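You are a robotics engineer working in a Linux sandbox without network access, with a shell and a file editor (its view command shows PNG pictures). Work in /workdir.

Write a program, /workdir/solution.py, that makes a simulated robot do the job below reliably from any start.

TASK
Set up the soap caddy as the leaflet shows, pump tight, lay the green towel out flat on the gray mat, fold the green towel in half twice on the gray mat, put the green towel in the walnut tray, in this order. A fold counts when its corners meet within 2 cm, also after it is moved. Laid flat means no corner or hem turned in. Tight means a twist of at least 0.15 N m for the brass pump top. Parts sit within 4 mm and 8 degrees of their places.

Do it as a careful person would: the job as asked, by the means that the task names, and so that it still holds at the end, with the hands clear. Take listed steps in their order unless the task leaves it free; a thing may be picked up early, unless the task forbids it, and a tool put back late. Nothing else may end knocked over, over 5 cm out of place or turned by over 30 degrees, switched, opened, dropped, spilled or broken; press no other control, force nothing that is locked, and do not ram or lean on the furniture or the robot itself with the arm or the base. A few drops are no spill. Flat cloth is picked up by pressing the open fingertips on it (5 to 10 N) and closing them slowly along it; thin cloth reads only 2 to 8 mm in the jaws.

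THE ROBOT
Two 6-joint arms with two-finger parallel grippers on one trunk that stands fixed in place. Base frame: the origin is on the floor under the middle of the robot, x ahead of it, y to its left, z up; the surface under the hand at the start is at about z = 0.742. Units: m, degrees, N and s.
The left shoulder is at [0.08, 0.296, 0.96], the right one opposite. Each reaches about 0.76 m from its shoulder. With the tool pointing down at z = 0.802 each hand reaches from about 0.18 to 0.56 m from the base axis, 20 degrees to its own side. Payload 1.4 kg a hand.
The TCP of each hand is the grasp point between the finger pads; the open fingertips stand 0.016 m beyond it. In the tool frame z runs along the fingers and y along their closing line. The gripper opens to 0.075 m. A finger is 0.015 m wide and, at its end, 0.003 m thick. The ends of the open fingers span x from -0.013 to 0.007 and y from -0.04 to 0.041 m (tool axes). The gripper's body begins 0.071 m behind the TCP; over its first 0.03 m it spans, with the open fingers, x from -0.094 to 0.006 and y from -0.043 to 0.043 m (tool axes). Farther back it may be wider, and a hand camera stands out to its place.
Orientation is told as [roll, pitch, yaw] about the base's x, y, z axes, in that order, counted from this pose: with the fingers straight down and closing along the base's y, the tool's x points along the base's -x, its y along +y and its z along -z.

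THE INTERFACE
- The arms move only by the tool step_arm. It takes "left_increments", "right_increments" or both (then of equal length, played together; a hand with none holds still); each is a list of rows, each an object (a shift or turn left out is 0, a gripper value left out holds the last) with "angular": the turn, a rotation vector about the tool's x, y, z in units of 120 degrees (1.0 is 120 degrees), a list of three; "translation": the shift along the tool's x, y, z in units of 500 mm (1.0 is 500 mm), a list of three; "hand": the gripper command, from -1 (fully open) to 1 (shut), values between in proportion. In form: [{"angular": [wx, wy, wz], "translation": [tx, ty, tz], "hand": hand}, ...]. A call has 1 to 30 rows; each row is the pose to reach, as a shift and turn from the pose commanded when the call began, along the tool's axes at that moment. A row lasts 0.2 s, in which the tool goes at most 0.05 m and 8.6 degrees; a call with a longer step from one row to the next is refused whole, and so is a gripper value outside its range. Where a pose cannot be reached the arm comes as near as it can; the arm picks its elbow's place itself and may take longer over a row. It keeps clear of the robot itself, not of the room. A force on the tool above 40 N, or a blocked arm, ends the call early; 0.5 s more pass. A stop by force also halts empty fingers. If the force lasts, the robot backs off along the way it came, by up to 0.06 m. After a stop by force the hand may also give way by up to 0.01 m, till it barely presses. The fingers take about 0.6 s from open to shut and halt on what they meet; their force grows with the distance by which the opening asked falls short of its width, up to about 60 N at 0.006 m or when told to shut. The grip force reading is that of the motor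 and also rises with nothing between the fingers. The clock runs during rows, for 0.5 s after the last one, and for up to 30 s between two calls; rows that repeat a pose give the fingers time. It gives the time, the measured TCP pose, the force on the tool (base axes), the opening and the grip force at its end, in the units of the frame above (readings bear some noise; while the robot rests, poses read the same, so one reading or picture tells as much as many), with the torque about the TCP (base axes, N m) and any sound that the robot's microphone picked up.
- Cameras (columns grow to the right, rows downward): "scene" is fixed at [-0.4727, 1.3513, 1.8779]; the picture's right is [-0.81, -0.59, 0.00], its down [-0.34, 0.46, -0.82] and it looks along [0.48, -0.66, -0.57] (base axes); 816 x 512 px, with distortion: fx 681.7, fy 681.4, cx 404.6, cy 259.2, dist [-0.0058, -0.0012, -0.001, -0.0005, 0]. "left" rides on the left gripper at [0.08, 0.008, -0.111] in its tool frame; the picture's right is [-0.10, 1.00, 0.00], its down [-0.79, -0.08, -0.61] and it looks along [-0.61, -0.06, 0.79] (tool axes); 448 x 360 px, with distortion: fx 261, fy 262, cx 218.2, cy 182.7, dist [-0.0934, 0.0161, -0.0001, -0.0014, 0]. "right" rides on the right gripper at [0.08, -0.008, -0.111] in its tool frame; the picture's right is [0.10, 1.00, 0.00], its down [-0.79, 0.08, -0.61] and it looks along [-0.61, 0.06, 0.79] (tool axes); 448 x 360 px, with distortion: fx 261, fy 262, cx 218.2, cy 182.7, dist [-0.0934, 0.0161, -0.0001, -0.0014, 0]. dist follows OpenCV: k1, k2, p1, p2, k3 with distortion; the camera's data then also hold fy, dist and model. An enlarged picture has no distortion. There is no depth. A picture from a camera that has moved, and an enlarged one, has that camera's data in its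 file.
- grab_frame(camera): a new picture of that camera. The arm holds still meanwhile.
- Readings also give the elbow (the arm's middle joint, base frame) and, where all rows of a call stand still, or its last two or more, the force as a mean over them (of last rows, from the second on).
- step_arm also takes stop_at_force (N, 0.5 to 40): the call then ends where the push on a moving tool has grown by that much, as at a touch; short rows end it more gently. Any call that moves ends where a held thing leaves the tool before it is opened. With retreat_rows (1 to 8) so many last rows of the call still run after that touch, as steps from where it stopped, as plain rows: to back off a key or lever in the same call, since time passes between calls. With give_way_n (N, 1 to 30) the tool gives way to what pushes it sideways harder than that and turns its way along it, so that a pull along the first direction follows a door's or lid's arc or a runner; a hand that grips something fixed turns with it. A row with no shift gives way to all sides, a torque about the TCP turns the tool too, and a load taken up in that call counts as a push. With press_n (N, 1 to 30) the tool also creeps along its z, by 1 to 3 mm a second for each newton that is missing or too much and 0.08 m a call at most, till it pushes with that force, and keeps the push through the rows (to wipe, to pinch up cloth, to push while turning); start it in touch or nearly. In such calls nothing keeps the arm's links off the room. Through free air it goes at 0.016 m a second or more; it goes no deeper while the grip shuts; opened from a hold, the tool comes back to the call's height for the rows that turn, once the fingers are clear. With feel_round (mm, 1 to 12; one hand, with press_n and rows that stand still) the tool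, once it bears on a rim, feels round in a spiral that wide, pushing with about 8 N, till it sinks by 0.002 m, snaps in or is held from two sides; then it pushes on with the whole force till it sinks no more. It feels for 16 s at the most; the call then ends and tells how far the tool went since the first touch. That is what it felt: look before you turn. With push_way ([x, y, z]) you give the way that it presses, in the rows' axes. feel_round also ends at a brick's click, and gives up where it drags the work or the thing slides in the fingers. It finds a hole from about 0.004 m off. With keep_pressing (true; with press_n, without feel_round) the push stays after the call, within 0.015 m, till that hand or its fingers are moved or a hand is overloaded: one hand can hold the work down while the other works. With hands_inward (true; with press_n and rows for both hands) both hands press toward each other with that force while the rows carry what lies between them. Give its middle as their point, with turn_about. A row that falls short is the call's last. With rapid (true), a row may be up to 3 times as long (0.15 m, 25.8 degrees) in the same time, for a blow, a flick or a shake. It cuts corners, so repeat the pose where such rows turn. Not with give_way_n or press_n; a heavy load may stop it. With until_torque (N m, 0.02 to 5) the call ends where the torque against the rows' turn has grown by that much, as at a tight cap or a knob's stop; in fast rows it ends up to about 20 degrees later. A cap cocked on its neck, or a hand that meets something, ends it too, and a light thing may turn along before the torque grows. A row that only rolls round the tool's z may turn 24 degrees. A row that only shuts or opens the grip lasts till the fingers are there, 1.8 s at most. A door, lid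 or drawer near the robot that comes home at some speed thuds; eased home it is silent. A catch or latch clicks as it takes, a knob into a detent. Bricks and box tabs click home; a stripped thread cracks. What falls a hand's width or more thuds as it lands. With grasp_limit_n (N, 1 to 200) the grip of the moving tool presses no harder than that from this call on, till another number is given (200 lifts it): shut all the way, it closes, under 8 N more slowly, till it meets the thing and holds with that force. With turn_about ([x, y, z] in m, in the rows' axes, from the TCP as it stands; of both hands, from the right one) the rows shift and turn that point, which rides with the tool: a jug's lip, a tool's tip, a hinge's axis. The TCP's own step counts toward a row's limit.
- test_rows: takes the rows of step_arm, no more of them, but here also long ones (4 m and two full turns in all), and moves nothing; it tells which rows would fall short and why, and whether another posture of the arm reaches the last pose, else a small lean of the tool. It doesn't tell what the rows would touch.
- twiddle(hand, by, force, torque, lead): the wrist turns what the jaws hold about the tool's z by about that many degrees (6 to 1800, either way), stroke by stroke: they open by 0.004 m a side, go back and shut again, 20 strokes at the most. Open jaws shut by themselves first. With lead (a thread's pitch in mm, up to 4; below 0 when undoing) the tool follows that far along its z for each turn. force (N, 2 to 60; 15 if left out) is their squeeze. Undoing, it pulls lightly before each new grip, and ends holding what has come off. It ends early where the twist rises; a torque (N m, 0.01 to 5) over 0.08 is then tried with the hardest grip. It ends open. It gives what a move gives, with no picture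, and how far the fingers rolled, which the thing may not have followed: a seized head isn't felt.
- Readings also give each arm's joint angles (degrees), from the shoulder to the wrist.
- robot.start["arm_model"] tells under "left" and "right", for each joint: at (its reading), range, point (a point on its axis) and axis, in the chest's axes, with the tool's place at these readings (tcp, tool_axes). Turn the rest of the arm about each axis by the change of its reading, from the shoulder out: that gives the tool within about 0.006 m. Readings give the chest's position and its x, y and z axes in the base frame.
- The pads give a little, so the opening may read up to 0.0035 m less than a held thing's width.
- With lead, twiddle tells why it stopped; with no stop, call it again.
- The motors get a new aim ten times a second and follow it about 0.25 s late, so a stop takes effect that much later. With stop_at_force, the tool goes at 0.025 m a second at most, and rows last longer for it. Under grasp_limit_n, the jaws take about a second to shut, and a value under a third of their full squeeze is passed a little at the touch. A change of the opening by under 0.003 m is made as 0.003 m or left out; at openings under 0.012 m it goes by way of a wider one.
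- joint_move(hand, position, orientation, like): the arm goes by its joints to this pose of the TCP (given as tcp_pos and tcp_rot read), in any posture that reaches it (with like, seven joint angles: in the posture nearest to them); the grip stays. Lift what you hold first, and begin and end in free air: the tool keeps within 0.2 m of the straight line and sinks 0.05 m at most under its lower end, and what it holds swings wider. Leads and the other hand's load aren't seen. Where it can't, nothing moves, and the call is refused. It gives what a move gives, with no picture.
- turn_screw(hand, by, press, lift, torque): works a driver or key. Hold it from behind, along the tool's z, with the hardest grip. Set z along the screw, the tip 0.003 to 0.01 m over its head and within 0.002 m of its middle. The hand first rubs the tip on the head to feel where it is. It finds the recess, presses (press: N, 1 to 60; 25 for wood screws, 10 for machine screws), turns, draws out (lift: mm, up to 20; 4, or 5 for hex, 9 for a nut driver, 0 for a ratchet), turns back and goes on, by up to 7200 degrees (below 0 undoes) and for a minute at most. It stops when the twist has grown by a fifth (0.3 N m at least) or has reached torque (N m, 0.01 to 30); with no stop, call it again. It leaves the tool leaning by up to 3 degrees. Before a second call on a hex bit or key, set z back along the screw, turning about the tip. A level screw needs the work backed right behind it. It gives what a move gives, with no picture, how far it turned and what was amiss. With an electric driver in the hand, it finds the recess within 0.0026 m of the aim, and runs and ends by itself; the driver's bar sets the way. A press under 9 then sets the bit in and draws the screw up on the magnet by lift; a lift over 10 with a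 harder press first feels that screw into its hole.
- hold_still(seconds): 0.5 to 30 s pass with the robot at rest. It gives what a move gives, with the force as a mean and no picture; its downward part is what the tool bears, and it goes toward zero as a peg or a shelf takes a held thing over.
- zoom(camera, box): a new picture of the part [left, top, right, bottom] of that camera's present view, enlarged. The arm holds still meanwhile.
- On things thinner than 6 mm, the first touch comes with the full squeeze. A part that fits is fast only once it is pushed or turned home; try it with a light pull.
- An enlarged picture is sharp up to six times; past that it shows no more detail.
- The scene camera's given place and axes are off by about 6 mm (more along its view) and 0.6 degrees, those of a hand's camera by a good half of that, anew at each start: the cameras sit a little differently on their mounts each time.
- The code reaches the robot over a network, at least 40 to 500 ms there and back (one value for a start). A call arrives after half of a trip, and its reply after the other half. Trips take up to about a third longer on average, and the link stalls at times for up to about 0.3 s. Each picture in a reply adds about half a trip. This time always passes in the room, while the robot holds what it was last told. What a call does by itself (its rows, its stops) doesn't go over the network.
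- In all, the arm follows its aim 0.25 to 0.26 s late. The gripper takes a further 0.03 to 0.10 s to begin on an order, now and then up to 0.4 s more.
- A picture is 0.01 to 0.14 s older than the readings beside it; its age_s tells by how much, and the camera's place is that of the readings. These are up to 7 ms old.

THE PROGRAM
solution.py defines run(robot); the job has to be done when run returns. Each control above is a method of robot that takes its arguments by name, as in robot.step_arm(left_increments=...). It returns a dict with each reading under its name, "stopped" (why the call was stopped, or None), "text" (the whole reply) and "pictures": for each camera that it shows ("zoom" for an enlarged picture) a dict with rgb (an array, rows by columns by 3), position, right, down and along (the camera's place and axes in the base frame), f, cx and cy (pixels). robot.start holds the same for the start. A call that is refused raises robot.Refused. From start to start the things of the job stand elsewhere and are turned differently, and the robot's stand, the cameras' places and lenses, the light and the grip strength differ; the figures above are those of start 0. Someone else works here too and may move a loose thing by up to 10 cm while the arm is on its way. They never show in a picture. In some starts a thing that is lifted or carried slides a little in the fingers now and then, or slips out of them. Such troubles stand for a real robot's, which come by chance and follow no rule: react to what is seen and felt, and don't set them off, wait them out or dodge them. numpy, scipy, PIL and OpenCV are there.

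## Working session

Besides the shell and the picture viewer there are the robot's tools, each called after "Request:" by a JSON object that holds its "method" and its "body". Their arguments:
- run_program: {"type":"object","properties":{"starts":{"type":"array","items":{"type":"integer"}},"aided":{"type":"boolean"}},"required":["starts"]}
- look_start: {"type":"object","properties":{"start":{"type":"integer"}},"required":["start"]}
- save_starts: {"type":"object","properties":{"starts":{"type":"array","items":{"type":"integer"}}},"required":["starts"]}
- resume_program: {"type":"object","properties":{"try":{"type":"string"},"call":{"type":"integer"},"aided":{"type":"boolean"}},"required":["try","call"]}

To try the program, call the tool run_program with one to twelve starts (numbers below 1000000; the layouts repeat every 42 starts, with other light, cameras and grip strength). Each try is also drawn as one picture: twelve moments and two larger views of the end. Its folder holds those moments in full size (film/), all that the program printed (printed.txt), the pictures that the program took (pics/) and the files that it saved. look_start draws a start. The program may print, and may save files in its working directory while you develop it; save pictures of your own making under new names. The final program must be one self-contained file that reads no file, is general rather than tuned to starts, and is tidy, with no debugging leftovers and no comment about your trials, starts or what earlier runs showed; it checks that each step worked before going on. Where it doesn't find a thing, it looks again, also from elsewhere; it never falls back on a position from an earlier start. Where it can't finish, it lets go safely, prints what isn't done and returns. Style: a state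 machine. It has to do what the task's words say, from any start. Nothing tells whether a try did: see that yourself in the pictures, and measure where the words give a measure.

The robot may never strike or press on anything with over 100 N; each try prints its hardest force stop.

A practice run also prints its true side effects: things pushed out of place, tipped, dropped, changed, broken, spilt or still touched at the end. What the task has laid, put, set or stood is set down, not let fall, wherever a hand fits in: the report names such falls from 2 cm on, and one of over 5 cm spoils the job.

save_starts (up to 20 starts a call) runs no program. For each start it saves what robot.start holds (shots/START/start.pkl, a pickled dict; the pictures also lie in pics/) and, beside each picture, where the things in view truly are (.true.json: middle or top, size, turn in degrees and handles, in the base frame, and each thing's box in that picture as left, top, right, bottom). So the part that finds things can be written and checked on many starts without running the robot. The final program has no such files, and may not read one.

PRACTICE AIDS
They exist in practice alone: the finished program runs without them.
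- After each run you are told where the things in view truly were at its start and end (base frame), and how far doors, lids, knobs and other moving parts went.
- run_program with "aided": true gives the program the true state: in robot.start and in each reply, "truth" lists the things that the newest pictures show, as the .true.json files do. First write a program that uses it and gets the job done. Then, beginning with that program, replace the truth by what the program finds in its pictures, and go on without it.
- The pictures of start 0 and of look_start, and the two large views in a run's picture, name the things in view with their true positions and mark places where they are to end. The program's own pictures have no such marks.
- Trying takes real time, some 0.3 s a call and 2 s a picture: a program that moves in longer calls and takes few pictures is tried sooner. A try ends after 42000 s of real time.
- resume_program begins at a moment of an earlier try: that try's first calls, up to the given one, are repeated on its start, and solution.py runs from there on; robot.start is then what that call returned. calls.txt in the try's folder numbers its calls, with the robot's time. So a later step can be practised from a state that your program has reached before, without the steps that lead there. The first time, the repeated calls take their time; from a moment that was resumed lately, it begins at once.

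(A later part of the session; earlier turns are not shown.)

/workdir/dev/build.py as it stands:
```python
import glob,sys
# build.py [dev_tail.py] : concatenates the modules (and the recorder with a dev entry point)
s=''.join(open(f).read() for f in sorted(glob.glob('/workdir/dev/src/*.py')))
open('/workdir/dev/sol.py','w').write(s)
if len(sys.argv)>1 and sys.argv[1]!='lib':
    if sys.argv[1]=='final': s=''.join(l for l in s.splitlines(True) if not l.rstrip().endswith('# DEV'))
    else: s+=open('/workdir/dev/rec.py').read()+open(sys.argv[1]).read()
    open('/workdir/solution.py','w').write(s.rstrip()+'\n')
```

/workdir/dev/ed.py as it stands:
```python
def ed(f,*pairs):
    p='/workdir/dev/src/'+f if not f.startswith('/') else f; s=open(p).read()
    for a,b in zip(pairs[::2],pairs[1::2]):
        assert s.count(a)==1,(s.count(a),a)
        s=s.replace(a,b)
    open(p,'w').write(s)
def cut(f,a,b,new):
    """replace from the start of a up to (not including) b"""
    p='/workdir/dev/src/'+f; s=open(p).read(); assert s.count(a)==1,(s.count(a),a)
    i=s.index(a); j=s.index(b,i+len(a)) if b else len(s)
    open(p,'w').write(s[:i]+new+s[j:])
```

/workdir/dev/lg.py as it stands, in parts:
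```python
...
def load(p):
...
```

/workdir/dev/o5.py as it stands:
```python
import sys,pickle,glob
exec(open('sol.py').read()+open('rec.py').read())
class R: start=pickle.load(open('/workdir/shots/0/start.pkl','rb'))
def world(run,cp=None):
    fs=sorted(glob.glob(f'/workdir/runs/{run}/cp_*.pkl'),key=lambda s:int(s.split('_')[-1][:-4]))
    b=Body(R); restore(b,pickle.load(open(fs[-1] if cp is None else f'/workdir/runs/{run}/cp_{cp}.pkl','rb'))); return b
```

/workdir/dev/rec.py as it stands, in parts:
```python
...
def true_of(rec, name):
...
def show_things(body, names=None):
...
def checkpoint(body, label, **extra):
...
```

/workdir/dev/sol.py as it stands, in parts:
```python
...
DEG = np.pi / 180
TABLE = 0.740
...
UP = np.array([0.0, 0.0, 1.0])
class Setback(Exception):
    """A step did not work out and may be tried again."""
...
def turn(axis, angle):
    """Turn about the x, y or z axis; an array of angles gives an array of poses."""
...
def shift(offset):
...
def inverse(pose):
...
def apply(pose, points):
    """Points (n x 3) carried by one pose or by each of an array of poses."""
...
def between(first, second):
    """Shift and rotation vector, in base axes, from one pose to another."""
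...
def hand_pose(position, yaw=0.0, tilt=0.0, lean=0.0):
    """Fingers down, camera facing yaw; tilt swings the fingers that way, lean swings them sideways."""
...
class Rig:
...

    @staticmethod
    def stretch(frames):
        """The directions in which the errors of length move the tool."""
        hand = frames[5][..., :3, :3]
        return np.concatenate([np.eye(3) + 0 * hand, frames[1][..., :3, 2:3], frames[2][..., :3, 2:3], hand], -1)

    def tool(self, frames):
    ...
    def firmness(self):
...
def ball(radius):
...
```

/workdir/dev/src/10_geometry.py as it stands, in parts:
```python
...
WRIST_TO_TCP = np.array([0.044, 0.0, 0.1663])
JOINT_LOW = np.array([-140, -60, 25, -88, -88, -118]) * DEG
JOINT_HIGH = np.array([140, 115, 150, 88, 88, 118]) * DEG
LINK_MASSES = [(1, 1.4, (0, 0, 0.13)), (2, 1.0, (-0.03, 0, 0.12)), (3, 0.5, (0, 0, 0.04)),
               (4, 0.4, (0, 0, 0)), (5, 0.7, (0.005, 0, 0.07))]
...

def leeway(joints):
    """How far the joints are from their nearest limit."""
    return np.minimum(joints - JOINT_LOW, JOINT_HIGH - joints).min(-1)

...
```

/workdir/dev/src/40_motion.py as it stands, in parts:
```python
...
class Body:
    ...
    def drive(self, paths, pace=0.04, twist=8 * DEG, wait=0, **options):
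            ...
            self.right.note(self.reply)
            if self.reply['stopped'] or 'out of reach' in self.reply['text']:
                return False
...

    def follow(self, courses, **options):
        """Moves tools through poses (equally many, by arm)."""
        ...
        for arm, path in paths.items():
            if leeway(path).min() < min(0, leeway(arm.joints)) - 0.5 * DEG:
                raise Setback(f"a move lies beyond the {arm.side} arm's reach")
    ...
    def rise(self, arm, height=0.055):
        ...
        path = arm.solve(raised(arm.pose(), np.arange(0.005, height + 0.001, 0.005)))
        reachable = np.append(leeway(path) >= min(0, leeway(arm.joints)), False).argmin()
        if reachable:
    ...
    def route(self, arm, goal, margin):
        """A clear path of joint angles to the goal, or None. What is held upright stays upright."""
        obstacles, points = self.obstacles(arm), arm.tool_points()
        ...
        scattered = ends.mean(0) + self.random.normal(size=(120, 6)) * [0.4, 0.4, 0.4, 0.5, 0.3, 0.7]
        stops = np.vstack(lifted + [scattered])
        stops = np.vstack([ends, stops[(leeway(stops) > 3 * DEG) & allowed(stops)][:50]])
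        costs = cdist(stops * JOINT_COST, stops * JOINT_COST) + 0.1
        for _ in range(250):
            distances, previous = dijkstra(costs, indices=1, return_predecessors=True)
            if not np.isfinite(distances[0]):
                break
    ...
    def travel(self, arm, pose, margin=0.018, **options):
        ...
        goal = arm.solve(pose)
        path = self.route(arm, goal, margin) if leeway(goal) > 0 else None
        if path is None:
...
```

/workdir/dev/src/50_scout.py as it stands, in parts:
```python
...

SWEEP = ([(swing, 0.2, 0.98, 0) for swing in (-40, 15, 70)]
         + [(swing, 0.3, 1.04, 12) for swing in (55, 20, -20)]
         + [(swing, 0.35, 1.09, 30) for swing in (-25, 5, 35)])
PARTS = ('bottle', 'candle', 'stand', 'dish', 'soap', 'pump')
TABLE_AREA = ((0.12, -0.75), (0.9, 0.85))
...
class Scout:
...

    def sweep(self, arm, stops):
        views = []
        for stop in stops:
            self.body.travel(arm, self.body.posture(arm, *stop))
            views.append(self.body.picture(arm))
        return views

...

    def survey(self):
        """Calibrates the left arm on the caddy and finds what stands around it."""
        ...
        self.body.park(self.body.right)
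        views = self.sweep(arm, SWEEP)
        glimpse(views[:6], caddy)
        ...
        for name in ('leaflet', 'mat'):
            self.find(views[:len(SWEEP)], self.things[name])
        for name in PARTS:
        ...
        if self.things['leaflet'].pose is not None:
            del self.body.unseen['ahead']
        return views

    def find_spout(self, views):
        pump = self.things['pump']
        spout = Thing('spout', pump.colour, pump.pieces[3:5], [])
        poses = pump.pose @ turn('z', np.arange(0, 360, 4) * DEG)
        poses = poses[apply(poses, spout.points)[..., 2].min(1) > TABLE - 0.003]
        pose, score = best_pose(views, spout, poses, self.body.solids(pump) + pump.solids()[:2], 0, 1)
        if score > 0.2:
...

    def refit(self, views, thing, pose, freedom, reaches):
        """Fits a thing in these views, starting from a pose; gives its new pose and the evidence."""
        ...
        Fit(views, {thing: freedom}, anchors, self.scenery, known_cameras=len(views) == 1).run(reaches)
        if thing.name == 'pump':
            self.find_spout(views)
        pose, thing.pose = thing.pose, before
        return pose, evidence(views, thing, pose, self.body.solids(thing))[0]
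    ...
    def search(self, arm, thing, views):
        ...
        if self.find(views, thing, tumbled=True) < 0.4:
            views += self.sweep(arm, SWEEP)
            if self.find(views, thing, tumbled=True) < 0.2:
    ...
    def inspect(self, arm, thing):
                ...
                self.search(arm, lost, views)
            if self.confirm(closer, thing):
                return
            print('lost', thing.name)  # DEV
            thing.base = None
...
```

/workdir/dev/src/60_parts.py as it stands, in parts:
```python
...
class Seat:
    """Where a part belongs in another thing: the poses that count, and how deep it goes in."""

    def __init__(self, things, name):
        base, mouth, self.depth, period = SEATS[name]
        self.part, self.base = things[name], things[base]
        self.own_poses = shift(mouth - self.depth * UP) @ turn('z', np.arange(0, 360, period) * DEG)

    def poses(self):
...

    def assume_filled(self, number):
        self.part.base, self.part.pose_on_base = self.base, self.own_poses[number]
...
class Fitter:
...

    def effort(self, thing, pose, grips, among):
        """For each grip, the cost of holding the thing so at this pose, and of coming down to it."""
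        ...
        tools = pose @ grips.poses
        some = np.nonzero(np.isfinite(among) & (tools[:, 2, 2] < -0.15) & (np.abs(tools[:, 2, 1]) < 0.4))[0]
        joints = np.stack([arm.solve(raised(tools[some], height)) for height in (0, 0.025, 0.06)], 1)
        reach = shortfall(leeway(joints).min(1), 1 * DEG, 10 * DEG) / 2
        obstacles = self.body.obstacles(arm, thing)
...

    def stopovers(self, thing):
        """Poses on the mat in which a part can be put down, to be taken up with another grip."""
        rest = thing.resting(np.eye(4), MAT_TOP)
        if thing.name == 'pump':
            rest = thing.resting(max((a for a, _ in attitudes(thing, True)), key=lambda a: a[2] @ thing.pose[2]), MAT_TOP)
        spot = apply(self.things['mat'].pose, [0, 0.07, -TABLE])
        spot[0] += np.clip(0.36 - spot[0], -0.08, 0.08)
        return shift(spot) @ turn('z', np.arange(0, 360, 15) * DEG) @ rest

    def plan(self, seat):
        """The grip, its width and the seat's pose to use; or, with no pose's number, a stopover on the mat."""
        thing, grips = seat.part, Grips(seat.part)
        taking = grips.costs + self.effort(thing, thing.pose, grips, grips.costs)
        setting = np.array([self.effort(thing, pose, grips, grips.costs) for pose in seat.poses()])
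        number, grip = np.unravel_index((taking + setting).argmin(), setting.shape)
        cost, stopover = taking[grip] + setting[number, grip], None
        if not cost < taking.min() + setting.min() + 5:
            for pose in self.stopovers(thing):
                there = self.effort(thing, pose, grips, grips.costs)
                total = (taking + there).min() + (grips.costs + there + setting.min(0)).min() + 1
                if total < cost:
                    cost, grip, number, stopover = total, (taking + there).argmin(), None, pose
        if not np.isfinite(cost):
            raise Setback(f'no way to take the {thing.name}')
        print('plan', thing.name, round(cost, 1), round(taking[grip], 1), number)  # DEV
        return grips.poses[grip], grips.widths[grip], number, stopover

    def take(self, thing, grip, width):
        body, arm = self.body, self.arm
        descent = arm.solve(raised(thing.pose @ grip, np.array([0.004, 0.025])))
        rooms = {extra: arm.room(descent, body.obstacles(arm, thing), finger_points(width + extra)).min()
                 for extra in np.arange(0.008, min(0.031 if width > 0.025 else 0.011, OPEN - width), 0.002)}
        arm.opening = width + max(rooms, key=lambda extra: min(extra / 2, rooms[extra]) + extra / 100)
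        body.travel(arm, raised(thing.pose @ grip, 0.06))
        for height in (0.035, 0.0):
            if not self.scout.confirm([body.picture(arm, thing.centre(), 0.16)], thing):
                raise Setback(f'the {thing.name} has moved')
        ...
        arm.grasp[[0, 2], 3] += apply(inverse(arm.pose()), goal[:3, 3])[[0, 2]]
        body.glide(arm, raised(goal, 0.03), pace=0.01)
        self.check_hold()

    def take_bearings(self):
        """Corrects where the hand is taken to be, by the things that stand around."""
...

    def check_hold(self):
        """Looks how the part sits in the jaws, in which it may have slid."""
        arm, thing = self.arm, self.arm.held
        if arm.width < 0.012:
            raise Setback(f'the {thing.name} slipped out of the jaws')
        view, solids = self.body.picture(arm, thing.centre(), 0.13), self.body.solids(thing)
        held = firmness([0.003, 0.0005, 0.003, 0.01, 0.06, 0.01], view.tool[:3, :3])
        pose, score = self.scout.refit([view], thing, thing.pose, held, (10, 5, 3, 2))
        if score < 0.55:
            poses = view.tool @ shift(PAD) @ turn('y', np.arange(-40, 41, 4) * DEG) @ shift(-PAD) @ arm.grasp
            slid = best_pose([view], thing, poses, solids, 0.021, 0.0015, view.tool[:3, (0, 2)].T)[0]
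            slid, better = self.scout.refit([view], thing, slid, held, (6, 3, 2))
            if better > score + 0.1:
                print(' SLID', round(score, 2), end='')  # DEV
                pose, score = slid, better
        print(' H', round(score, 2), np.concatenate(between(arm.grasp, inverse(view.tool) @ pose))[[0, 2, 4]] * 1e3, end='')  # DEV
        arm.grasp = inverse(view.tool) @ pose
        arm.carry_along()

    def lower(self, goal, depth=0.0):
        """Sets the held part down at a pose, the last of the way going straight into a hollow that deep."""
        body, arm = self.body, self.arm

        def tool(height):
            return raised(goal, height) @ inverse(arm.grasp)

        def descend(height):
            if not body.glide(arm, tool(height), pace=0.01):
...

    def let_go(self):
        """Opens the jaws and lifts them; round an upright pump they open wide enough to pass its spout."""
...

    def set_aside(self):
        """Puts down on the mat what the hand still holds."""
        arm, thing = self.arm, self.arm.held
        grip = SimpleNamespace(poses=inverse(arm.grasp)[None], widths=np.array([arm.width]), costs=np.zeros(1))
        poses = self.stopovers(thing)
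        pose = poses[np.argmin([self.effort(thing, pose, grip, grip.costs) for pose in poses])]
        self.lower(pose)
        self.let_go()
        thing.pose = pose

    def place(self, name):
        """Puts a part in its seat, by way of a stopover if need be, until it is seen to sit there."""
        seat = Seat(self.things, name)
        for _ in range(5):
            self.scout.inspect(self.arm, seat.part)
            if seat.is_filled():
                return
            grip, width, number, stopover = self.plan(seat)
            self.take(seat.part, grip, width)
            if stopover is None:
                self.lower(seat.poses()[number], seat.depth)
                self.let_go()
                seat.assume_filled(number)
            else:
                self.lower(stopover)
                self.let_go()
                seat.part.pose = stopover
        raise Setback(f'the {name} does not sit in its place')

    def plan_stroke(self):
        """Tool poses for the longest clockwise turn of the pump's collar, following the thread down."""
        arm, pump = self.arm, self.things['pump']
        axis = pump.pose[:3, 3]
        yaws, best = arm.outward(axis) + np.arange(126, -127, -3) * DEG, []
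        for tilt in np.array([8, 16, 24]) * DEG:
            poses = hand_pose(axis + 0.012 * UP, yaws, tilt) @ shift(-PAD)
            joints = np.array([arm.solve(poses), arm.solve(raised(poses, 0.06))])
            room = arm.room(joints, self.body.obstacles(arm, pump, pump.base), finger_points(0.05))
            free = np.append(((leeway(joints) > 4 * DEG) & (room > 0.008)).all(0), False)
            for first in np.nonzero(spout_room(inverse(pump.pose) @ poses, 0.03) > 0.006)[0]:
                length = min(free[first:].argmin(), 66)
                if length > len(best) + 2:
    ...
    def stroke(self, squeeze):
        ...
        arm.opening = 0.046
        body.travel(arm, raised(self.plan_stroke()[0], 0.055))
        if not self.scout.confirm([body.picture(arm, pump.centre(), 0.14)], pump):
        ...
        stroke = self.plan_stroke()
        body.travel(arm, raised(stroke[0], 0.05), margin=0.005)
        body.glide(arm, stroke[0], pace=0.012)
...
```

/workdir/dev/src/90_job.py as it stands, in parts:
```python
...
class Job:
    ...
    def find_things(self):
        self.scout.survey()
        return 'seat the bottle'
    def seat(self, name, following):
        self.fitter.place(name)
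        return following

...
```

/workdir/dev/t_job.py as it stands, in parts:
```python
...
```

```bash
cd /workdir/dev && python - <<'E'
from ed import *
cut('60_parts.py','    def check_hold(self','    def lower','''    def check_hold(self):
        """Looks how the part sits in the jaws, in which it may have slid."""
        arm, thing = self.arm, self.arm.held
        if arm.width < 0.012:
            self.body.lose(arm)
        view, solids = self.body.picture(arm, thing.centre(), 0.13), self.body.solids(thing)
        spread = inverse(firmness([0.0004, 0.0002, 0.0004, 0.003, 0.01, 0.003], view.tool[:3, :3]))
        if thing.name == 'pump':
            spread[3:, 3:] += np.outer(thing.pose[:3, 2], thing.pose[:3, 2]) * 0.05 ** 2
            self.scout.find_spout([view], 16)

        def match(span, step, swings):
            poses = view.tool @ shift(PAD) @ turn('y', np.array(swings) * DEG) @ inverse(view.tool @ shift(PAD)) @ thing.pose
            start = best_pose([view], thing, poses, solids, span, step, view.tool[:3, (0, 2)].T)[0]
            return self.scout.refit([view], thing, start, inverse(spread), (5, 3, 2))

        pose, score = match(0, 1, [0])
        for search in ((0.003, 0.001, [-4, 0, 4]), (0.024, 0.0015, range(-40, 41, 4))):
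            slid, better = match(*search) if score < 0.6 else (pose, score)
            if better > score + 0.06:
                print(' SLID', round(score, 2), end='')  # DEV
                pose, score = slid, better
        print(' H', round(score, 2), np.concatenate(between(arm.grasp, inverse(view.tool) @ pose))[[0, 2, 4]] * 1e3, end='')  # DEV
        arm.grasp = inverse(view.tool) @ pose
        arm.carry_along()

''')
ed('50_scout.py',"def find_spout(self, views):","def find_spout(self, views, span=180):","np.arange(0, 360, 4) * DEG)\n        poses = poses[","np.arange(-span, span + 1, 4) * DEG)\n        poses = poses[",
"""        if thing.name == 'pump':
            self.find_spout(views)
        pose, thing""","""        if thing.name == 'pump' and thing is not self.body.left.held:
            self.find_spout(views)
        pose, thing""",
"        poses = poses[apply(poses, spout.points)[..., 2].min(1) > TABLE - 0.003]\n","        lowest = apply(poses, spout.points)[..., 2].min(1)\n        poses = poses[lowest >= min(TABLE - 0.003, lowest.max())]\n")
ed('40_motion.py','''            if self.reply['stopped'] or 'out''','''            if self.left.held and 'left the tool' in (self.reply['stopped'] or ''):
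                self.lose(self.left)
            if self.reply['stopped'] or 'out''','''    def follow(self''','''    @staticmethod
    def lose(arm):
        thing, arm.held.pose, arm.held = arm.held, None, None
        raise Setback(f'the {thing.name} slipped out of the jaws')

    def follow(self''')
E
python build.py lib; cat > o8.py <<'E'
exec(open('o5.py').read())
import io,contextlib
b=Body(R); s=Scout(b); f=Fitter(b,s); arm=b.left; F=open('holds.pkl','rb'); res={}
while 1:
    try: c=pickle.load(F)
    except EOFError: break
    v=View.__new__(View); v.__dict__={k:(x.astype(np.float32) if k in('rgb','hue','free') else x) for k,x in c['view'].items()}; v.rig=arm.rig
    for k,p in c['poses'].items(): b.things[k].pose=p
    t=arm.held=b.things[c['name']]; arm.width=.03
    if c['first']: arm.grasp=c['grasp']
    arm.pose=lambda j=None: v.tool; arm.carry_along(); b.picture=lambda *a: v
    o=io.StringIO()
    with contextlib.redirect_stdout(o): f.check_hold()
    g=c['truth']
    if not g: continue
    m=np.array([.009,0,.0044]) if t.name=='pump' else t.middle
    E=[np.r_[(apply(v.tool@G,m)-g['centre'])*1e3,np.arccos((v.tool@G)[2,2])/DEG-g['tilt']] for G in (c['old'],arm.grasp)]
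    res.setdefault(t.name,[]).append(E)
    if max(abs(E[0]).max(),abs(E[1]).max())>3.5 or 'SLID' in o.getvalue(): print(c['run'][9:],c['n'],t.name,int(c['first']),g['tilt'],E[0],E[1],o.getvalue())
for k,e in res.items(): print(k,len(e),np.median(np.abs(e),0).ravel(),np.sqrt(np.mean(np.square(e),0)).ravel())
E
OMP_NUM_THREADS=1 python o8.py
```

```text
5 52 bottle 1 1 [ 3.9  1.4  1.2 -0.1] [ 3.8  1.5  1.4 -0.1]  H 0.42 [ 0.1  0.1 -1.6]
5 82 bottle 0 1 [ 3.1 -1.2  1.4  0.2] [ 5.8 -2.1 -0.9 -0.5]  SLID 0.42 H 0.54 [-1.2  1.6  7. ]
5 88 bottle 0 1 [ 3.9 -1.   0.7 -0.4] [ 5.7 -1.7 -0.7  0. ]  H 0.5 [ 0.3 -0.2  3.7]
15 53 bottle 1 1 [-0.7  5.5  2.3  0.1] [-1.3  5.2  3.1 -0.5]  H 0.44 [-0.5  0.7 -5.1]
15 56 bottle 0 0 [ 0.   2.5 -0.8  2. ] [ 0.7  2.3 -0.9  0.7]  SLID 0.41 H 0.47 [-1.2  1.5  1.5]
15 94 pump 1 99 [1.1 7.5 0.3 1.9] [1.7 6.4 3.1 1.7]  SLID 0.32 H 0.72 [  2.    2.9 -56.5]
15 128 pump 1 101 [ 0.8 -3.6  2.  -0.8] [ 2.9 -6.   2.3  1.1]  H 0.62 [ 0.6  0.6 -3.3]
15 131 pump 0 1 [-1.4  4.1  4.2 -0.1] [-1.1  3.5 -1.   1.3]  H 0.63 [-0.   0.  -0.9]
15 137 pump 0 2 [-0.7  4.2  5.5 -1. ] [-0.2  3.6 -0.7  0.7]  H 0.63 [-0.   0.  -0.2]
15 166 pump 1 11 [-13.3   1.7   1.6   3.2] [2.8 1.7 0.1 0.4]  H 0.34 [-0.1 -0.2 -4.9]
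19 55 bottle 0 0 [ 1.1  1.  -0.7  0.7] [ 2.4  0.4 -3.3  0.4]  SLID 0.47 H 0.53 [-1.   3.1  7.9]
19 123 pump 1 101 [-3.1 -6.3  1.4 -3. ] [ 1.3 -1.9  1.4  0.6]  H 0.54 [  0.3  -0.  -13.7]
19 126 pump 0 4 [-0.5  1.2  7.8 -3.8] [0.1 0.6 0.4 0.1]  H 0.63 [-0.1 -0.1 -3.9]
19 132 pump 0 4 [-1.   1.3  7.  -3.6] [-0.4  0.8 -0.2  0.3]  H 0.61 [-0.1 -0.  -2.6]
19 236 pump 1 7 [ 0.9  0.2 -2.5  2. ] [ 1.9  0.5 -3.7  1.8]  SLID 0.27 SLID 0.48 H 0.55 [  5.6   4.5 211.1]
19 239 pump 0 3 [ 1.5 -0.2 -1.8 -1.6] [ 3.   0.3 -4.6 -2.2]  H 0.57 [ 0.2 -0.3  2. ]
19 244 pump 0 1 [ 0.4  0.1 -1.1 -0.2] [ 2.1  0.7 -4.6  0.7]  H 0.56 [ 0.1 -0.3  2.8]
23 288 soap 0 2 [-0.3  1.9  3.9  3.4] [ 0.3  0.3 -0.2 -0.5]  H 0.42 [0.  0.2 4.7]
36 95 pump 1 101 [-0.  -2.3  0.8  0.2] [ 1.5 -3.7 -0.1  0.5]  SLID 0.52 H 0.62 [ 1.4  1.6 31.1]
36 101 pump 0 101 [ 0.3 -2.8 -0.1  0.1] [ 2.1 -4.3 -1.   0.3]  H 0.63 [ 0.1 -0.1  0.3]
36 130 pump 0 1 [ 3.6 -1.1 -1.1  0. ] [ 3.3 -1.4 -1.2  0.2]  H 0.58 [-0.1  0.1 -2.4]
36 135 pump 0 1 [ 3.5 -0.7  0.3 -0.9] [ 3.4 -0.9  0.2 -0.8]  H 0.6 [-0.   0.1 -1.3]
36 266 dish 1 0 [1.  3.7 0.5 0.3] [1.1 3.7 0.4 0.2]  H 0.78 [ 0.1 -0.6 -0.5]
39 51 bottle 1 0 [-1.7  3.8  1.7  0.3] [-1.8  3.9  1.3  0.7]  H 0.38 [-0.  -0.1  5.4]
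39 97 pump 1 101 [ 2.3  3.9 -0.3  0.2] [1.5 3.  1.8 0.5]  H 0.74 [ -0.9  -0.2 -13.7]
39 290 candle 0 178 [   0.6    0.3    0.3 -176.8] [   0.6    0.5    0.5 -177.6]  H 0.64 [ 0.2 -0.5 -2.3]
39 296 candle 0 179 [   0.3    1.7   -0.2 -178.6] [   0.3    3.6    0.5 -177.3]  SLID 0.57 H 0.66 [-1.4  1.5 -8.7]
bottle 19 [1.4 1.2 1.  0.5 1.8 1.  1.2 0.5] [2.  2.1 1.2 0.8 2.7 2.  1.7 0.6]
pump 42 [0.8 1.  0.6 0.6 0.9 0.7 0.7 0.5] [2.5 2.3 2.1 1.3 1.5 2.1 1.5 0.9]
candle 14 [0.8 0.7 0.6 0.5 0.6 0.4 0.6 0.5] [ 1.2  1.   0.7 67.2  1.   1.2  0.8 67.1]
dish 13 [0.7 0.9 0.4 0.3 0.7 0.9 0.4 0.3] [1.2 1.7 0.8 0.5 1.3 1.7 0.7 0.4]
soap 12 [0.6 0.7 0.8 1.3 0.6 0.4 0.5 0.4] [1.1 0.8 1.4 1.5 1.1 0.5 0.6 0.4]
```

```bash
cd /workdir/dev && python - <<'E'
from ed import *
cut('60_parts.py','''
        def match(span''','    def let_go','''        pose, score = self.scout.refit([view], thing, thing.pose, inverse(spread), (7, 4, 2))
        if score < 0.5:
            pad = view.tool @ shift(PAD)
            poses = pad @ turn('y', np.arange(-40, 41, 4) * DEG) @ inverse(pad) @ thing.pose
            slid = best_pose([view], thing, poses, solids, 0.024, 0.0015, view.tool[:3, (0, 2)].T)[0]
            slid, better = self.scout.refit([view], thing, slid, inverse(spread) / 10, (7, 4, 2))
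            if better > score + 0.15:
                print(' SLID', round(score, 2), end='')  # DEV
                pose, score = slid, better
        print(' H', round(score, 2), np.concatenate(between(arm.grasp, inverse(view.tool) @ pose))[[0, 2, 4]] * 1e3, end='')  # DEV
        arm.grasp = inverse(view.tool) @ pose
        arm.carry_along()

    def bring(self, pose, settle=True):
        """Moves the held part straight to a pose."""
        tool = pose @ inverse(self.arm.grasp)
        if not self.body.glide(self.arm, tool, pace=0.01 if settle else 0.004):
            raise Setback(f'the {self.arm.held.name} met something')
        if settle:
            self.body.settle(self.arm, tool)

    def insert(self, seat, goal):
        """Lowers the held part into its seat; where it stands on the rim, lifts it and tries a little aside."""
        arm, part = self.arm, seat.part
        if not seat.is_entered():
            self.body.travel(arm, raised(goal, seat.depth + 0.02) @ inverse(arm.grasp), pace=0.03)
            self.take_bearings(seat.base)
            self.check_hold()
            self.bring(raised(goal, seat.depth + 0.005))
        heights = []
        for count in range(12):
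            aside = shift(heading(2.4 * count) * 0.0005 * count ** 0.5) @ goal
            self.bring(raised(aside, seat.rim + 0.004))
            self.take_bearings(seat.base)
            self.check_hold()
            self.bring(raised(aside, seat.rim + 0.003))
            self.bring(raised(aside, -0.003), settle=False)
            heights.append(part.pose[2, 3] - goal[2, 3])
            print(' down', between(goal, part.pose)[0] * 1e3)  # DEV
            if heights[-1] < 0.4 * seat.rim - 0.001 or heights[-1] < np.median(heights) - 0.5 * seat.rim:
                break

    def put_down(self, pose):
        arm, thing = self.arm, self.arm.held
        self.body.travel(arm, raised(pose, 0.025) @ inverse(arm.grasp), pace=0.03)
        self.check_hold()
        self.bring(raised(pose, -0.002), settle=False)
        self.let_go()
        thing.pose = pose

''')
cut('60_parts.py','    def take_bearings','    def check_hold','''    def take_bearings(self, anchor):
        """Corrects where the hand is taken to be, by an anchor and the things that stand around it."""
        arm, view = self.arm, self.body.picture(self.arm)
        poses = {thing: thing.pose for thing in self.scout.scenery
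                 if thing.pose is not None and thing not in (anchor, arm.held) and thing.name != 'leaflet'}
        loose = dict.fromkeys(poses, firmness([0.001, 0.001, 0.0001, 0.001, 0.001, 0.01]))
        if anchor.base:
            loose[anchor.base] = firmness([0.0002, 0.0002, 0.0001, 0.001, 0.001, 0.002])
        Fit([view], loose, [anchor], self.scout.scenery).run((6, 3, 2))
        for thing, pose in poses.items():
            thing.pose = pose
        arm.slack = view.slack
        arm.carry_along()
        print(' B', round(evidence([view], anchor, anchor.pose, self.body.solids(anchor))[0], 2), round(norm(arm.slack) * 1e3), end='')  # DEV

''')
cut('60_parts.py','    def set_aside','    def plan_stroke','''    def set_aside(self):
        """Puts down on the mat what the hand still holds."""
        arm, poses = self.arm, self.stopovers(self.arm.held)
        grip = SimpleNamespace(poses=inverse(arm.grasp)[None], widths=np.array([arm.width]), costs=np.zeros(1))
        self.put_down(poses[np.argmin([self.effort(arm.held, pose, grip) for pose in poses])])

    def clear_the_way(self):
        """Fetches the pump to the mat first where the seated bottle would bar the way to it."""
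        bottle, pump = self.things['bottle'], self.things['pump']
        if pump.pose is None or norm(pump.centre() - ARM_BASE['left']) > 0.6:
            self.scout.inspect(self.arm, pump)
            grips, costs = Grips(pump), []
            for bottle.pose in (Seat(self.things, 'bottle').poses()[0], bottle.pose):
                costs.append((grips.costs + self.effort(pump, pump.pose, grips)).min())
            if costs[0] > costs[1] + 2:
                _, grip, stopover = self.plan_stopover(pump, grips, 0.0)
                self.take(pump, grips.poses[grip], grips.widths[grip])
                self.put_down(stopover)

    def place(self, name):
        """Puts a part in its seat, by way of a stopover if need be, until it is seen to sit there."""
        seat = Seat(self.things, name)
        for _ in range(5):
            self.scout.inspect(self.arm, seat.part)
            if seat.is_filled():
                return
            grip, width, number, stopover = self.plan(seat)
            self.take(seat.part, grip, width, 0.001 if seat.is_entered() else 0.03)
            if stopover is None:
                self.insert(seat, seat.poses()[number])
                self.let_go()
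                seat.assume_filled(number)
            else:
                self.put_down(stopover)
        raise Setback(f'the {name} does not sit in its place')

''')
cut('60_parts.py','    def stopovers','    def take(self','''    def stopovers(self, thing):
        """Poses on the mat in which a part can be put down, to be taken up with another grip."""
        attitude = turn('x', np.pi / 2 * (thing.pose[2, 2] < -0.5))
        if thing.name == 'pump':
            attitude = max((lying for lying, _ in attitudes(thing, True)), key=lambda a: a[2] @ thing.pose[2])
        spots = apply(self.things['mat'].pose, [(0, y, 0.03) for y in (0.07, -0.06)])
        spots[:, 0] += np.clip(0.36 - spots[:, 0], -0.08, 0.08)
        spot = spots[gap(spots[:, None], 0.0, self.body.solids(thing), 0.08).argmax()]
        return shift(spot * [1, 1, 0]) @ turn('z', np.arange(0, 360, 15) * DEG) @ thing.resting(attitude, MAT_TOP)

    def plan_stopover(self, thing, grips, setting):
        """The cost, the grip's number and the pose of the best stopover, given each grip's cost at the end."""
        taking, plans = grips.costs + self.effort(thing, thing.pose, grips), []
        for pose in self.stopovers(thing):
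            there = self.effort(thing, pose, grips)
            plans.append(((taking + there).min() + (grips.costs + there + setting).min(), (taking + there).argmin(), pose))
        return min(plans, key=lambda plan: plan[0])

    def plan(self, seat):
        """The grip, its width, the number of the seat's pose to use, and the pose of a stopover if one is needed."""
        thing, grips = seat.part, Grips(seat.part)
        taking = grips.costs + self.effort(thing, thing.pose, grips)
        setting = np.array([self.effort(thing, pose, grips) + seat.is_entered() * 9 * norm(between(pose, thing.pose)[1])
                            for pose in seat.poses()])
        number, grip = np.unravel_index((taking + setting).argmin(), setting.shape)
        cost, stopover = taking[grip] + setting[number, grip], None
        if not cost < taking.min() + setting.min() + 5:
            detour = self.plan_stopover(thing, grips, setting.min(0))
            if detour[0] + 1 < cost:
                cost, grip, stopover = detour
        if not np.isfinite(cost):
            raise Setback(f'no way to take the {thing.name}')
        print('plan', thing.name, round(cost, 1), round(taking[grip], 1), stopover is None)  # DEV
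        return grips.poses[grip], grips.widths[grip], number, stopover

''')
ed('60_parts.py',"def effort(self, thing, pose, grips, among):","def effort(self, thing, pose, grips):","np.isfinite(among)","np.isfinite(grips.costs)",
"def take(self, thing, grip, width):","def take(self, thing, grip, width, lift=0.03):",
"        body.glide(arm, raised(goal, 0.03), pace=0.01)\n","        body.rise(arm, lift)\n",
"shortfall(leeway(joints).min(1), 1 * DEG, 10 * DEG)","shortfall(leeway(joints).min(1), 2 * DEG, 10 * DEG)",
"""        self.part, self.base = things[name], things[base]
""","""        self.part, self.base = things[name], things[base]
        self.rim = self.depth - TUBE_LENGTH * (name == 'pump')
""",
"    def assume_filled(self",'''    def is_entered(self):
        """Whether the part is the pump and has its tube in the bottle."""
        offset = self.part.pose[:3, 3] - self.poses()[0, :3, 3]
        return self.rim < self.depth and norm(offset) < 0.015

    def assume_filled(self''',
'the poses that count, and how deep it goes in."""','the poses that count, how deep it goes in, and how deep past a rim."""')
ed('10_geometry.py',"[-140, -60, 25, -88, -88, -118]","[-140, -60, 32, -87, -87, -117]","[140, 115, 150, 88, 88, 118]) * DEG\n","[140, 115, 150, 87, 87, 117]) * DEG\nJOINT_RESERVE = np.array([5, 2, 12, 1.5, 1.5, 1.5]) * DEG\n",
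'''def leeway(joints):
    """How far the joints are from their nearest limit."""
    return np.minimum(joints - JOINT_LOW, JOINT_HIGH - joints).min(-1)''','''def leeway(joints, reserve=0.0):
    """How far the joints are from their nearest limit."""
    return (np.minimum(joints - JOINT_LOW, JOINT_HIGH - joints) + reserve).min(-1)''')
ed('40_motion.py',"if leeway(path).min() < min(0, leeway(arm.joints)) - 0.5 * DEG:","if leeway(path, JOINT_RESERVE).min() < min(0, leeway(arm.joints, JOINT_RESERVE)):",
"np.append(leeway(path) >= min(0, leeway(arm.joints)), False)","np.append(leeway(path, JOINT_RESERVE) >= 0, False)",
"if leeway(goal) > 0 else","if leeway(goal, JOINT_RESERVE) > 0 else",
"""        stops = np.vstack(lifted + [scattered])
""","""        around = arm.solve(shift(self.random.normal(size=(50, 3)) * [0.08, 0.08, 0.008]) @ self.random.choice(midway, 50))
        stops = np.vstack(lifted + [around] * bool(arm.held) + [scattered])
""",
"""        costs = cdist(stops * JOINT_COST, stops * JOINT_COST) + 0.1
""","""        costs = cdist(stops * JOINT_COST, stops * JOINT_COST) + 0.1
        if arm.held:
            costs += 12 * np.maximum(arm.pose(stops)[:, 2, 3] - end_poses[:, 2, 3].max(), 0)
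""","What is held upright stays upright.","What is held stays low, and upright if it is.")
ed('50_scout.py','''    def refit(self''','''    def find_wick(self, arm, views):
        """Turns the candle's pose over if the end that shows best belies it: only the top has the wick."""
        candle, views = self.things['candle'], list(views)
        for _ in range(4):
            facing = [unit(view.eye - candle.centre()) @ candle.pose[:3, 2] for view in views]
            best = np.abs(facing).argmax()
            if abs(facing[best]) > 0.5:
                break
            self.body.aim(arm, candle.centre(), 0.21, views[2:], 55 * DEG, candle)
            views.append(self.body.picture(arm, candle.centre(), 0.14))
        end = apply(candle.pose, ball(0.003) * np.linspace(0, 1, 8)[:, None, None] + 2 * candle.middle * (facing[best] > 0))
        redness = sample(views[best].hue[..., 0], views[best].project(end))
        print(' wick', facing[best], np.median(redness) - redness.min())  # DEV
        if (np.median(redness) - redness.min() > 0.14) != (facing[best] > 0):
            candle.pose = candle.pose @ shift(2 * candle.middle) @ turn('x', np.pi)

    def refit(self''',"""            if self.confirm(closer, thing):
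                return
""","""            if self.confirm(closer, thing):
                return self.find_wick(arm, closer) if thing.name == 'candle' else None
""")
ed('90_job.py',"""        self.fitter.place(name)
""","""        if name == 'bottle':
            self.fitter.clear_the_way()
        self.fitter.place(name)
""")
E
python build.py t_job.py
```

```text
(no output)
```

Request:
{"method": "run_program", "body": {"starts": [5,15,19,39], "aided": true}}

```text
start 5: the program ran to its end; ended at 566 s after 345 calls; force stops 0; side effects: none; picture: runs/027_start5/film.png
truly, at the start (base frame, m): square soap bottle middle [0.437, 0.489, 0.785], turned 96.0 degrees; votive candle middle [0.353, 0.336, 0.765], turned -108.0 degrees; soap dish middle [0.349, 0.428, 0.749], turned 1.0 degrees; guest soap middle [0.365, 0.246, 0.751], turned 7.0 degrees; brass pump top middle [0.701, 0.358, 0.755], turned -171.0 degrees; green towel middle [0.707, -0.348, 0.759], its own corners [[0.738, -0.268, 0.743], [0.652, -0.336, 0.743], [0.642, -0.389, 0.78], [0.781, -0.262, 0.743]], 32% lying open; gray mat top [0.505, 0.005, 0.742], turned -90.0 degrees; walnut tray top [0.417, -0.347, 0.746], turned -83.0 degrees; pump stand middle [0.549, 0.433, 0.76], turned -90.0 degrees; marble soap caddy middle [0.5, 0.31, 0.751], turned -90.0 degrees; walnut tray middle [0.417, -0.347, 0.751], turned -83.0 degrees
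truly, at the end (base frame, m): square soap bottle middle [0.533, 0.344, 0.793], turned 90.0 degrees; votive candle middle [0.534, 0.273, 0.779], turned -165.0 degrees; soap dish middle [0.468, 0.31, 0.765], turned -90.0 degrees; guest soap middle [0.468, 0.309, 0.776], turned -89.0 degrees; brass pump top middle [0.529, 0.336, 0.831], turned -122.0 degrees; green towel middle [0.707, -0.348, 0.759], its own corners [[0.738, -0.268, 0.743], [0.652, -0.336, 0.743], [0.642, -0.389, 0.78], [0.781, -0.262, 0.743]], 32% lying open; gray mat top [0.505, 0.005, 0.742], turned -90.0 degrees; walnut tray top [0.417, -0.347, 0.746], turned -83.0 degrees; walnut tray middle [0.417, -0.347, 0.751], turned -83.0 degrees; marble soap caddy middle [0.5, 0.31, 0.751], turned -90.0 degrees; pump stand middle [0.549, 0.433, 0.76], turned -90.0 degrees

start 15: the program ran to its end; ended at 286 s after 182 calls; force stops 0; side effects: none; picture: runs/027_start15/film.png
truly, at the start (base frame, m): square soap bottle middle [0.415, 0.508, 0.785], turned -51.0 degrees; votive candle middle [0.362, 0.348, 0.765], turned -99.0 degrees; soap dish middle [0.395, 0.423, 0.749], turned 3.0 degrees; guest soap middle [0.379, 0.26, 0.751], turned 2.0 degrees; brass pump top middle [0.642, 0.376, 0.757], turned -52.0 degrees; green towel middle [0.644, -0.403, 0.76], its own corners [[0.646, -0.315, 0.743], [0.584, -0.401, 0.743], [0.584, -0.457, 0.765], [0.714, -0.323, 0.743]], 35% lying open; gray mat top [0.505, 0.005, 0.742], turned -90.0 degrees; walnut tray top [0.433, -0.364, 0.746], turned -105.0 degrees; marble soap caddy middle [0.5, 0.31, 0.751], turned -90.0 degrees; walnut tray middle [0.433, -0.364, 0.751], turned -105.0 degrees
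truly, at the end (base frame, m): square soap bottle middle [0.533, 0.344, 0.793], turned -91.0 degrees; votive candle middle [0.362, 0.348, 0.765], turned -99.0 degrees; soap dish middle [0.395, 0.423, 0.749], turned 3.0 degrees; guest soap middle [0.379, 0.26, 0.751], turned 2.0 degrees; brass pump top middle [0.536, 0.336, 0.836], turned -67.0 degrees; green towel middle [0.644, -0.403, 0.76], its own corners [[0.646, -0.315, 0.743], [0.584, -0.401, 0.743], [0.584, -0.457, 0.765], [0.714, -0.323, 0.743]], 35% lying open; gray mat top [0.505, 0.005, 0.742], turned -90.0 degrees; walnut tray top [0.433, -0.364, 0.746], turned -105.0 degrees; walnut tray middle [0.433, -0.364, 0.751], turned -105.0 degrees; marble soap caddy middle [0.5, 0.31, 0.751], turned -90.0 degrees; pump stand middle [0.677, 0.352, 0.76], turned -65.0 degrees
Setback in "tighten the pump": no way to turn the pump
Setback in "tighten the pump": no way to turn the pump
Setback in "tighten the pump": no way to turn the pump
Setback in "tighten the pump": no way to turn the pump
Setback in "tighten the pump": no way to turn the pump
Not done: tighten the pump, seat the candle, seat the dish, seat the soap

start 19: the program ran to its end; ended at 470 s after 328 calls; force stops 0; side effects: none; picture: runs/027_start19/film.png
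truly, at the start (base frame, m): square soap bottle middle [0.176, 0.631, 0.785], turned 9.0 degrees; votive candle middle [0.294, 0.575, 0.765], turned 88.0 degrees; soap dish middle [0.206, 0.536, 0.749], turned 12.0 degrees; guest soap middle [0.236, 0.412, 0.751], turned 1.0 degrees; brass pump top middle [0.351, 0.57, 0.759], turned -7.0 degrees; green towel middle [0.53, -0.187, 0.762], its own corners [[0.528, -0.093, 0.743], [0.472, -0.185, 0.743], [0.465, -0.245, 0.766], [0.588, -0.112, 0.743]], 33% lying open; gray mat top [0.355, 0.155, 0.742], turned -90.0 degrees; walnut tray top [0.294, -0.233, 0.746], turned -74.0 degrees; marble soap caddy middle [0.35, 0.46, 0.751], turned -90.0 degrees; walnut tray middle [0.294, -0.233, 0.751], turned -74.0 degrees; pump stand middle [0.399, 0.583, 0.76], turned -90.0 degrees
truly, at the end (base frame, m): square soap bottle middle [0.383, 0.494, 0.793], turned -91.0 degrees; votive candle middle [0.384, 0.423, 0.779], turned 27.0 degrees; soap dish middle [0.318, 0.46, 0.765], turned -90.0 degrees; guest soap middle [0.317, 0.459, 0.776], turned -90.0 degrees; brass pump top middle [0.375, 0.49, 0.831], turned -153.0 degrees; green towel middle [0.53, -0.187, 0.762], its own corners [[0.528, -0.093, 0.743], [0.472, -0.185, 0.743], [0.465, -0.245, 0.766], [0.588, -0.112, 0.743]], 33% lying open; gray mat top [0.355, 0.155, 0.742], turned -90.0 degrees; walnut tray top [0.294, -0.233, 0.746], turned -74.0 degrees; walnut tray middle [0.294, -0.233, 0.751], turned -74.0 degrees; marble soap caddy middle [0.35, 0.46, 0.751], turned -90.0 degrees; pump stand middle [0.399, 0.583, 0.76], turned -90.0 degrees; soap caddy leaflet middle [0.695, 0.258, 0.873], turned -90.0 degrees
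lost bottle

start 39: the program ran to its end; ended at 562 s after 357 calls; force stops 0; side effects: none; picture: runs/027_start39/film.png
truly, at the start (base frame, m): square soap bottle middle [0.229, 0.662, 0.785], turned -5.0 degrees; votive candle middle [0.221, 0.473, 0.765], turned -93.0 degrees; soap dish middle [0.242, 0.585, 0.749], turned -12.0 degrees; guest soap middle [0.21, 0.4, 0.751], turned 13.0 degrees; brass pump top middle [0.505, 0.511, 0.759], turned -128.0 degrees; green towel middle [0.548, -0.214, 0.759], its own corners [[0.513, -0.127, 0.743], [0.497, -0.239, 0.743], [0.525, -0.322, 0.765], [0.603, -0.108, 0.743]], 34% lying open; gray mat top [0.355, 0.155, 0.742], turned -90.0 degrees; walnut tray top [0.32, -0.202, 0.746], turned -85.0 degrees; marble soap caddy middle [0.35, 0.46, 0.751], turned -90.0 degrees; walnut tray middle [0.32, -0.202, 0.751], turned -85.0 degrees; pump stand middle [0.491, 0.474, 0.76], turned -113.0 degrees
truly, at the end (base frame, m): square soap bottle middle [0.383, 0.493, 0.793], turned -93.0 degrees; votive candle middle [0.382, 0.422, 0.779], turned -150.0 degrees; soap dish middle [0.317, 0.461, 0.765], turned -91.0 degrees; guest soap middle [0.319, 0.461, 0.776], turned -91.0 degrees; brass pump top middle [0.392, 0.49, 0.831], turned -20.0 degrees; green towel middle [0.548, -0.214, 0.759], its own corners [[0.513, -0.127, 0.743], [0.497, -0.239, 0.743], [0.525, -0.322, 0.765], [0.603, -0.108, 0.743]], 34% lying open; gray mat top [0.355, 0.155, 0.742], turned -90.0 degrees; walnut tray top [0.32, -0.202, 0.746], turned -85.0 degrees; walnut tray middle [0.32, -0.202, 0.751], turned -85.0 degrees; marble soap caddy middle [0.35, 0.46, 0.751], turned -91.0 degrees; pump stand middle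 [0.491, 0.474, 0.76], turned -113.0 degrees; soap caddy leaflet middle [0.699, 0.286, 0.873], turned -95.0 degrees
```

```bash
cd /workdir/dev; for s in 5 15 19 39; do egrep -o "down \[[^]]*\]|twist -?[0-9]+|wick.*|plan .*|height .{6}" ../runs/027_start$s/out.txt | tr '\n' ' ' | tr -s ' ' | cut -c1-900; echo; echo; done; cat > o6.py <<'E'
exec(open('o5.py').read())
b=world('027_start15'); s=Scout(b); f=Fitter(b,s); pump=b.things['pump']; arm=b.left
axis=pump.pose[:3,3]; yaws=arm.outward(axis) + np.arange(126, -127, -3) * DEG
for tilt in np.array([0,8, 16, 24]) * DEG:
    poses = hand_pose(axis + 0.012 * UP, yaws, tilt) @ shift(-PAD)
    joints = np.array([arm.solve(poses), arm.solve(raised(poses, 0.06))])
    room = arm.room(joints, b.obstacles(arm, pump, b.things['bottle']), finger_points(0.05))
    for x in ((leeway(joints) > 4 * DEG).all(0),(room>.008).all(0),spout_room(inverse(pump.pose) @ poses, 0.03) > 0.006): print(''.join('.#'[int(v)] for v in x))
E
OMP_NUM_THREADS=1 python o6.py
```

```text
plan bottle 0.0 0.0 True down [-1.3 1. 1.8] plan pump 2.3 0.8 True down [ 0.6 -0. -2.3] twist 174 twist 191 twist 171 twist 189 twist 169 twist 9 twist 3 height 0.0769 wick 0.9463498595028215 0.46351504 plan candle 0.1 0.0 True down [-0.1 0.8 0.9] wick 0.933391235873495 0.28440374 plan dish 3.1 0.5 True down [0.6 0.5 2.9] down [-0.5 0.9 -1. ] plan soap 2.6 1.0 True down [-0. -0.1 1.2] 


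plan bottle 0.0 0.0 True down [1.8 0.6 7.7] down [ 1.1 -1. -1.5] plan pump 4.6 2.6 False plan pump 1.8 0.5 True down [-0.9 -0. -1. ] twist 75 twist 156 


plan bottle 0.1 0.0 True down [ 0.3 -0.4 -1.2] plan pump 6.2 3.8 False plan pump 2.4 1.3 True down [-0.2 0.6 -1.2] twist 125 twist 191 twist 168 twist 192 twist 167 twist 67 twist 1 height 0.0778 wick 0.9279522503884469 0.21117008 plan candle 0.0 0.0 True down [-0.4 1.1 -1.5] wick 0.9355994141445895 0.3623843 plan dish 3.6 0.4 True down [-0.1 -0.2 -0.8] plan soap 2.4 1.0 True down [-0.6 -0.9 0.5] 


plan bottle 0.0 0.0 True down [-0.2 0.3 -1.2] plan pump 5.1 2.1 False plan pump 2.8 0.4 True down [-1.6 0.2 2.4] down [ 0.4 1.1 -1.9] twist 87 twist 171 twist 189 twist 171 twist 192 twist 96 twist 3 height 0.0784 wick 0.9090915520500596 0.28457326 plan candle 0.0 0.0 True down [-1.3 -1.2 -0.2] wick 0.929949002994317 0.4124968 plan dish 4.8 0.5 True down [-0.8 1.3 2.6] down [0. 0.8 3.1] down [-0.8 1.1 0.5] plan soap 2.9 1.0 True down [1.6 1. 1.4] 


..#######...................................................................####.....
#####################################################################################
################...............................................########..............
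.....................................................................................
#####################################################################################
##############.................................................########..............
...............#######################################################...............
#####################################################################################
.###########...................................................########..............
...............#######################################################...............
#####################################################################################
..#########...................................................#########..............
```

```bash
cd /workdir/dev && python - <<'E'
from ed import *
ed('60_parts.py','''            joints = np.array([arm.solve(poses), arm.solve(raised(poses, 0.06))])
''','''            joints = np.array([arm.solve(poses), arm.solve(raised(poses, 0.048))])
''','''            free = np.append(((leeway(joints) > 4 * DEG) & (room > 0.008)).all(0), False)
            for first in np.nonzero(spout_room(inverse(pump.pose) @ poses, 0.03) > 0.006)[0]:
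''','''            free = (leeway(joints[0]) > DEG) & (leeway(joints[1], JOINT_RESERVE) > DEG) & (room > 0.008).all(0)
            for first in np.nonzero(spout_room(inverse(pump.pose) @ poses, 0.03) > 0.004)[0]:
''',"length = min(free[first:].argmin(), 66)","length = np.append(free[first:first + 66], False).argmin()",
"np.array([8, 16, 24]) * DEG","np.arange(8, 29, 4) * DEG","raised(self.plan_stroke()[0], 0.055)","raised(self.plan_stroke()[0], 0.048)","raised(stroke[0], 0.05)","raised(stroke[0], 0.048)")
E
python build.py lib; cat > o6.py <<'E'
exec(open('o5.py').read())
b=world('027_start15'); s=Scout(b); f=Fitter(b,s); pump=b.things['pump']; arm=b.left; pump.base=b.things['bottle']
for n in b.things:
    if n!='pump': b.things[n].pose=None
for xy in [(.533,.344),(.545,.344),(.533,.244),(.483,.494),(.533,.44),(.383,.244),(.383,.494),(.45,.3),(.6,.3)]:
    out=[]
    for a in range(0,360,30):
        pump.pose=shift([*xy,.834])@turn('z',a*DEG); tot=n=0
        try:
            while tot<900:
                L=len(f.plan_stroke())*3-5; tot+=L; n+=1; pump.pose=pump.pose@turn('z',-L*DEG)
        except Setback: n=-1
        out.append(n)
    print(xy,out)
E
OMP_NUM_THREADS=1 python o6.py; python - <<'E'
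import json,glob
S=set()
for k in range(40):
    for t in json.load(open(glob.glob(f'/workdir/shots/{k}/pics/*scene*.true.json')[0])):
        if isinstance(t,dict) and t['name']=='gray mat': S.add(tuple((t.get('top') or t['centre'])[:2]))
print(sorted(S))
E
```

```text
(0.533, 0.344) [6, 6, 6, 5, 5, 6, 6, 6, 5, 5, 5, 5]
(0.545, 0.344) [6, 6, 6, 5, 6, 6, 6, 6, 6, 5, 6, 6]
(0.533, 0.244) [6, 6, 5, 5, 5, 6, 6, 6, 5, 5, 5, 6]
(0.483, 0.494) [6, 6, 6, 5, 5, 5, 6, 6, 6, 5, 5, 5]
(0.533, 0.44) [8, 8, 8, 8, 8, 8, 8, 8, 8, 8, 8, 8]
(0.383, 0.244) [6, 6, 5, 5, 5, 6, 6, 6, 5, 5, 5, 6]
(0.383, 0.494) [5, 6, 6, 5, 5, 5, 6, 6, 6, 5, 5, 5]
(0.45, 0.3) [6, 6, 5, 5, 5, 6, 6, 6, 5, 5, 5, 6]
(0.6, 0.3) [-1, -1, -1, -1, -1, -1, -1, -1, -1, -1, -1, -1]
[]
```

```bash
cd /workdir/dev && python - <<'E'
from ed import *
ed('50_scout.py','''    def find_spout(self''','''    def survey_right(self):
        """Calibrates the right arm on the mat and the tray."""
        body, mat, tray = self.body, self.things['mat'], self.things['tray']
        body.unseen['table'] = OVER_THE_TABLE
        body.park(body.left)
        views = self.sweep(body.right)
        glimpse(views[:4], tray)
        views += self.circle(body.right, tray, [0.32, 0.25] * 3, 25 * DEG)
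        calibrate(body.right.rig, views, [mat, tray], [tray])
        body.unseen['right'] = Solid(shift([0.5, tray.pose[1, 3] - 0.69, 1]), (2, 1, 2))
        del body.unseen['table']

    def find_spout(self''',"def survey(self):","def survey_left(self):",
'''SWEEP = ([(swing, 0.2, 0.98, 0) for swing in (-40, 15, 70)]
         + [(swing, 0.3, 1.04, 12) for swing in (55, 20, -20)]
         + [(swing, 0.35, 1.09, 30) for swing in (-25, 5, 35)])
''','''RINGS = ((0.2, 0.98, 0), (0.3, 1.04, 12), (0.35, 1.09, 30))
SWINGS = {'left': ((-40, 15, 70), (55, 20, -20), (-25, 5, 35)), 'right': ((-40, 5), (5, -25, -55), (-50, -15))}
''','''    def sweep(self, arm, stops):
        views = []
        for stop in stops:
            self.body.travel(arm, self.body.posture(arm, *stop))
            views.append(self.body.picture(arm))
''','''    def sweep(self, arm):
        """Views of all of the table on the arm's side."""
        views = []
        for ring, swings in zip(RINGS, SWINGS[arm.side]):
            for swing in swings:
                self.body.travel(arm, self.body.posture(arm, swing, *ring))
                views.append(self.body.picture(arm))
''',"views = self.sweep(arm, SWEEP)","views = self.sweep(arm)","views[:len(SWEEP)]","views[:9]","views += self.sweep(arm, SWEEP)","views += self.sweep(arm)",
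"""            del self.body.unseen['ahead']
        return views
""","""            del self.body.unseen['ahead']
""")
ed('90_job.py',"self.scout.survey()","self.scout.survey_left()")
E
cat > t_b.py <<'E'
def main(rec):
    b=Body(rec); s=Scout(b)
    s.survey_left(); s.survey_right(); print('!!',end=''); show_things(b,['caddy','mat','tray']); checkpoint(b,'both')
    c=np.array(true_of(rec,'towel')['centre']); V=[]
    for k in range(3):
        b.aim(b.right,c,.28,V,(0,30,30)[k]*DEG); V.append(b.picture(b.right,c,.3))
    checkpoint(b,'seen'); print('!!',rec.n,b.right.rig.values[:6]/DEG)
E
python build.py t_b.py
```

```text
(no output)
```

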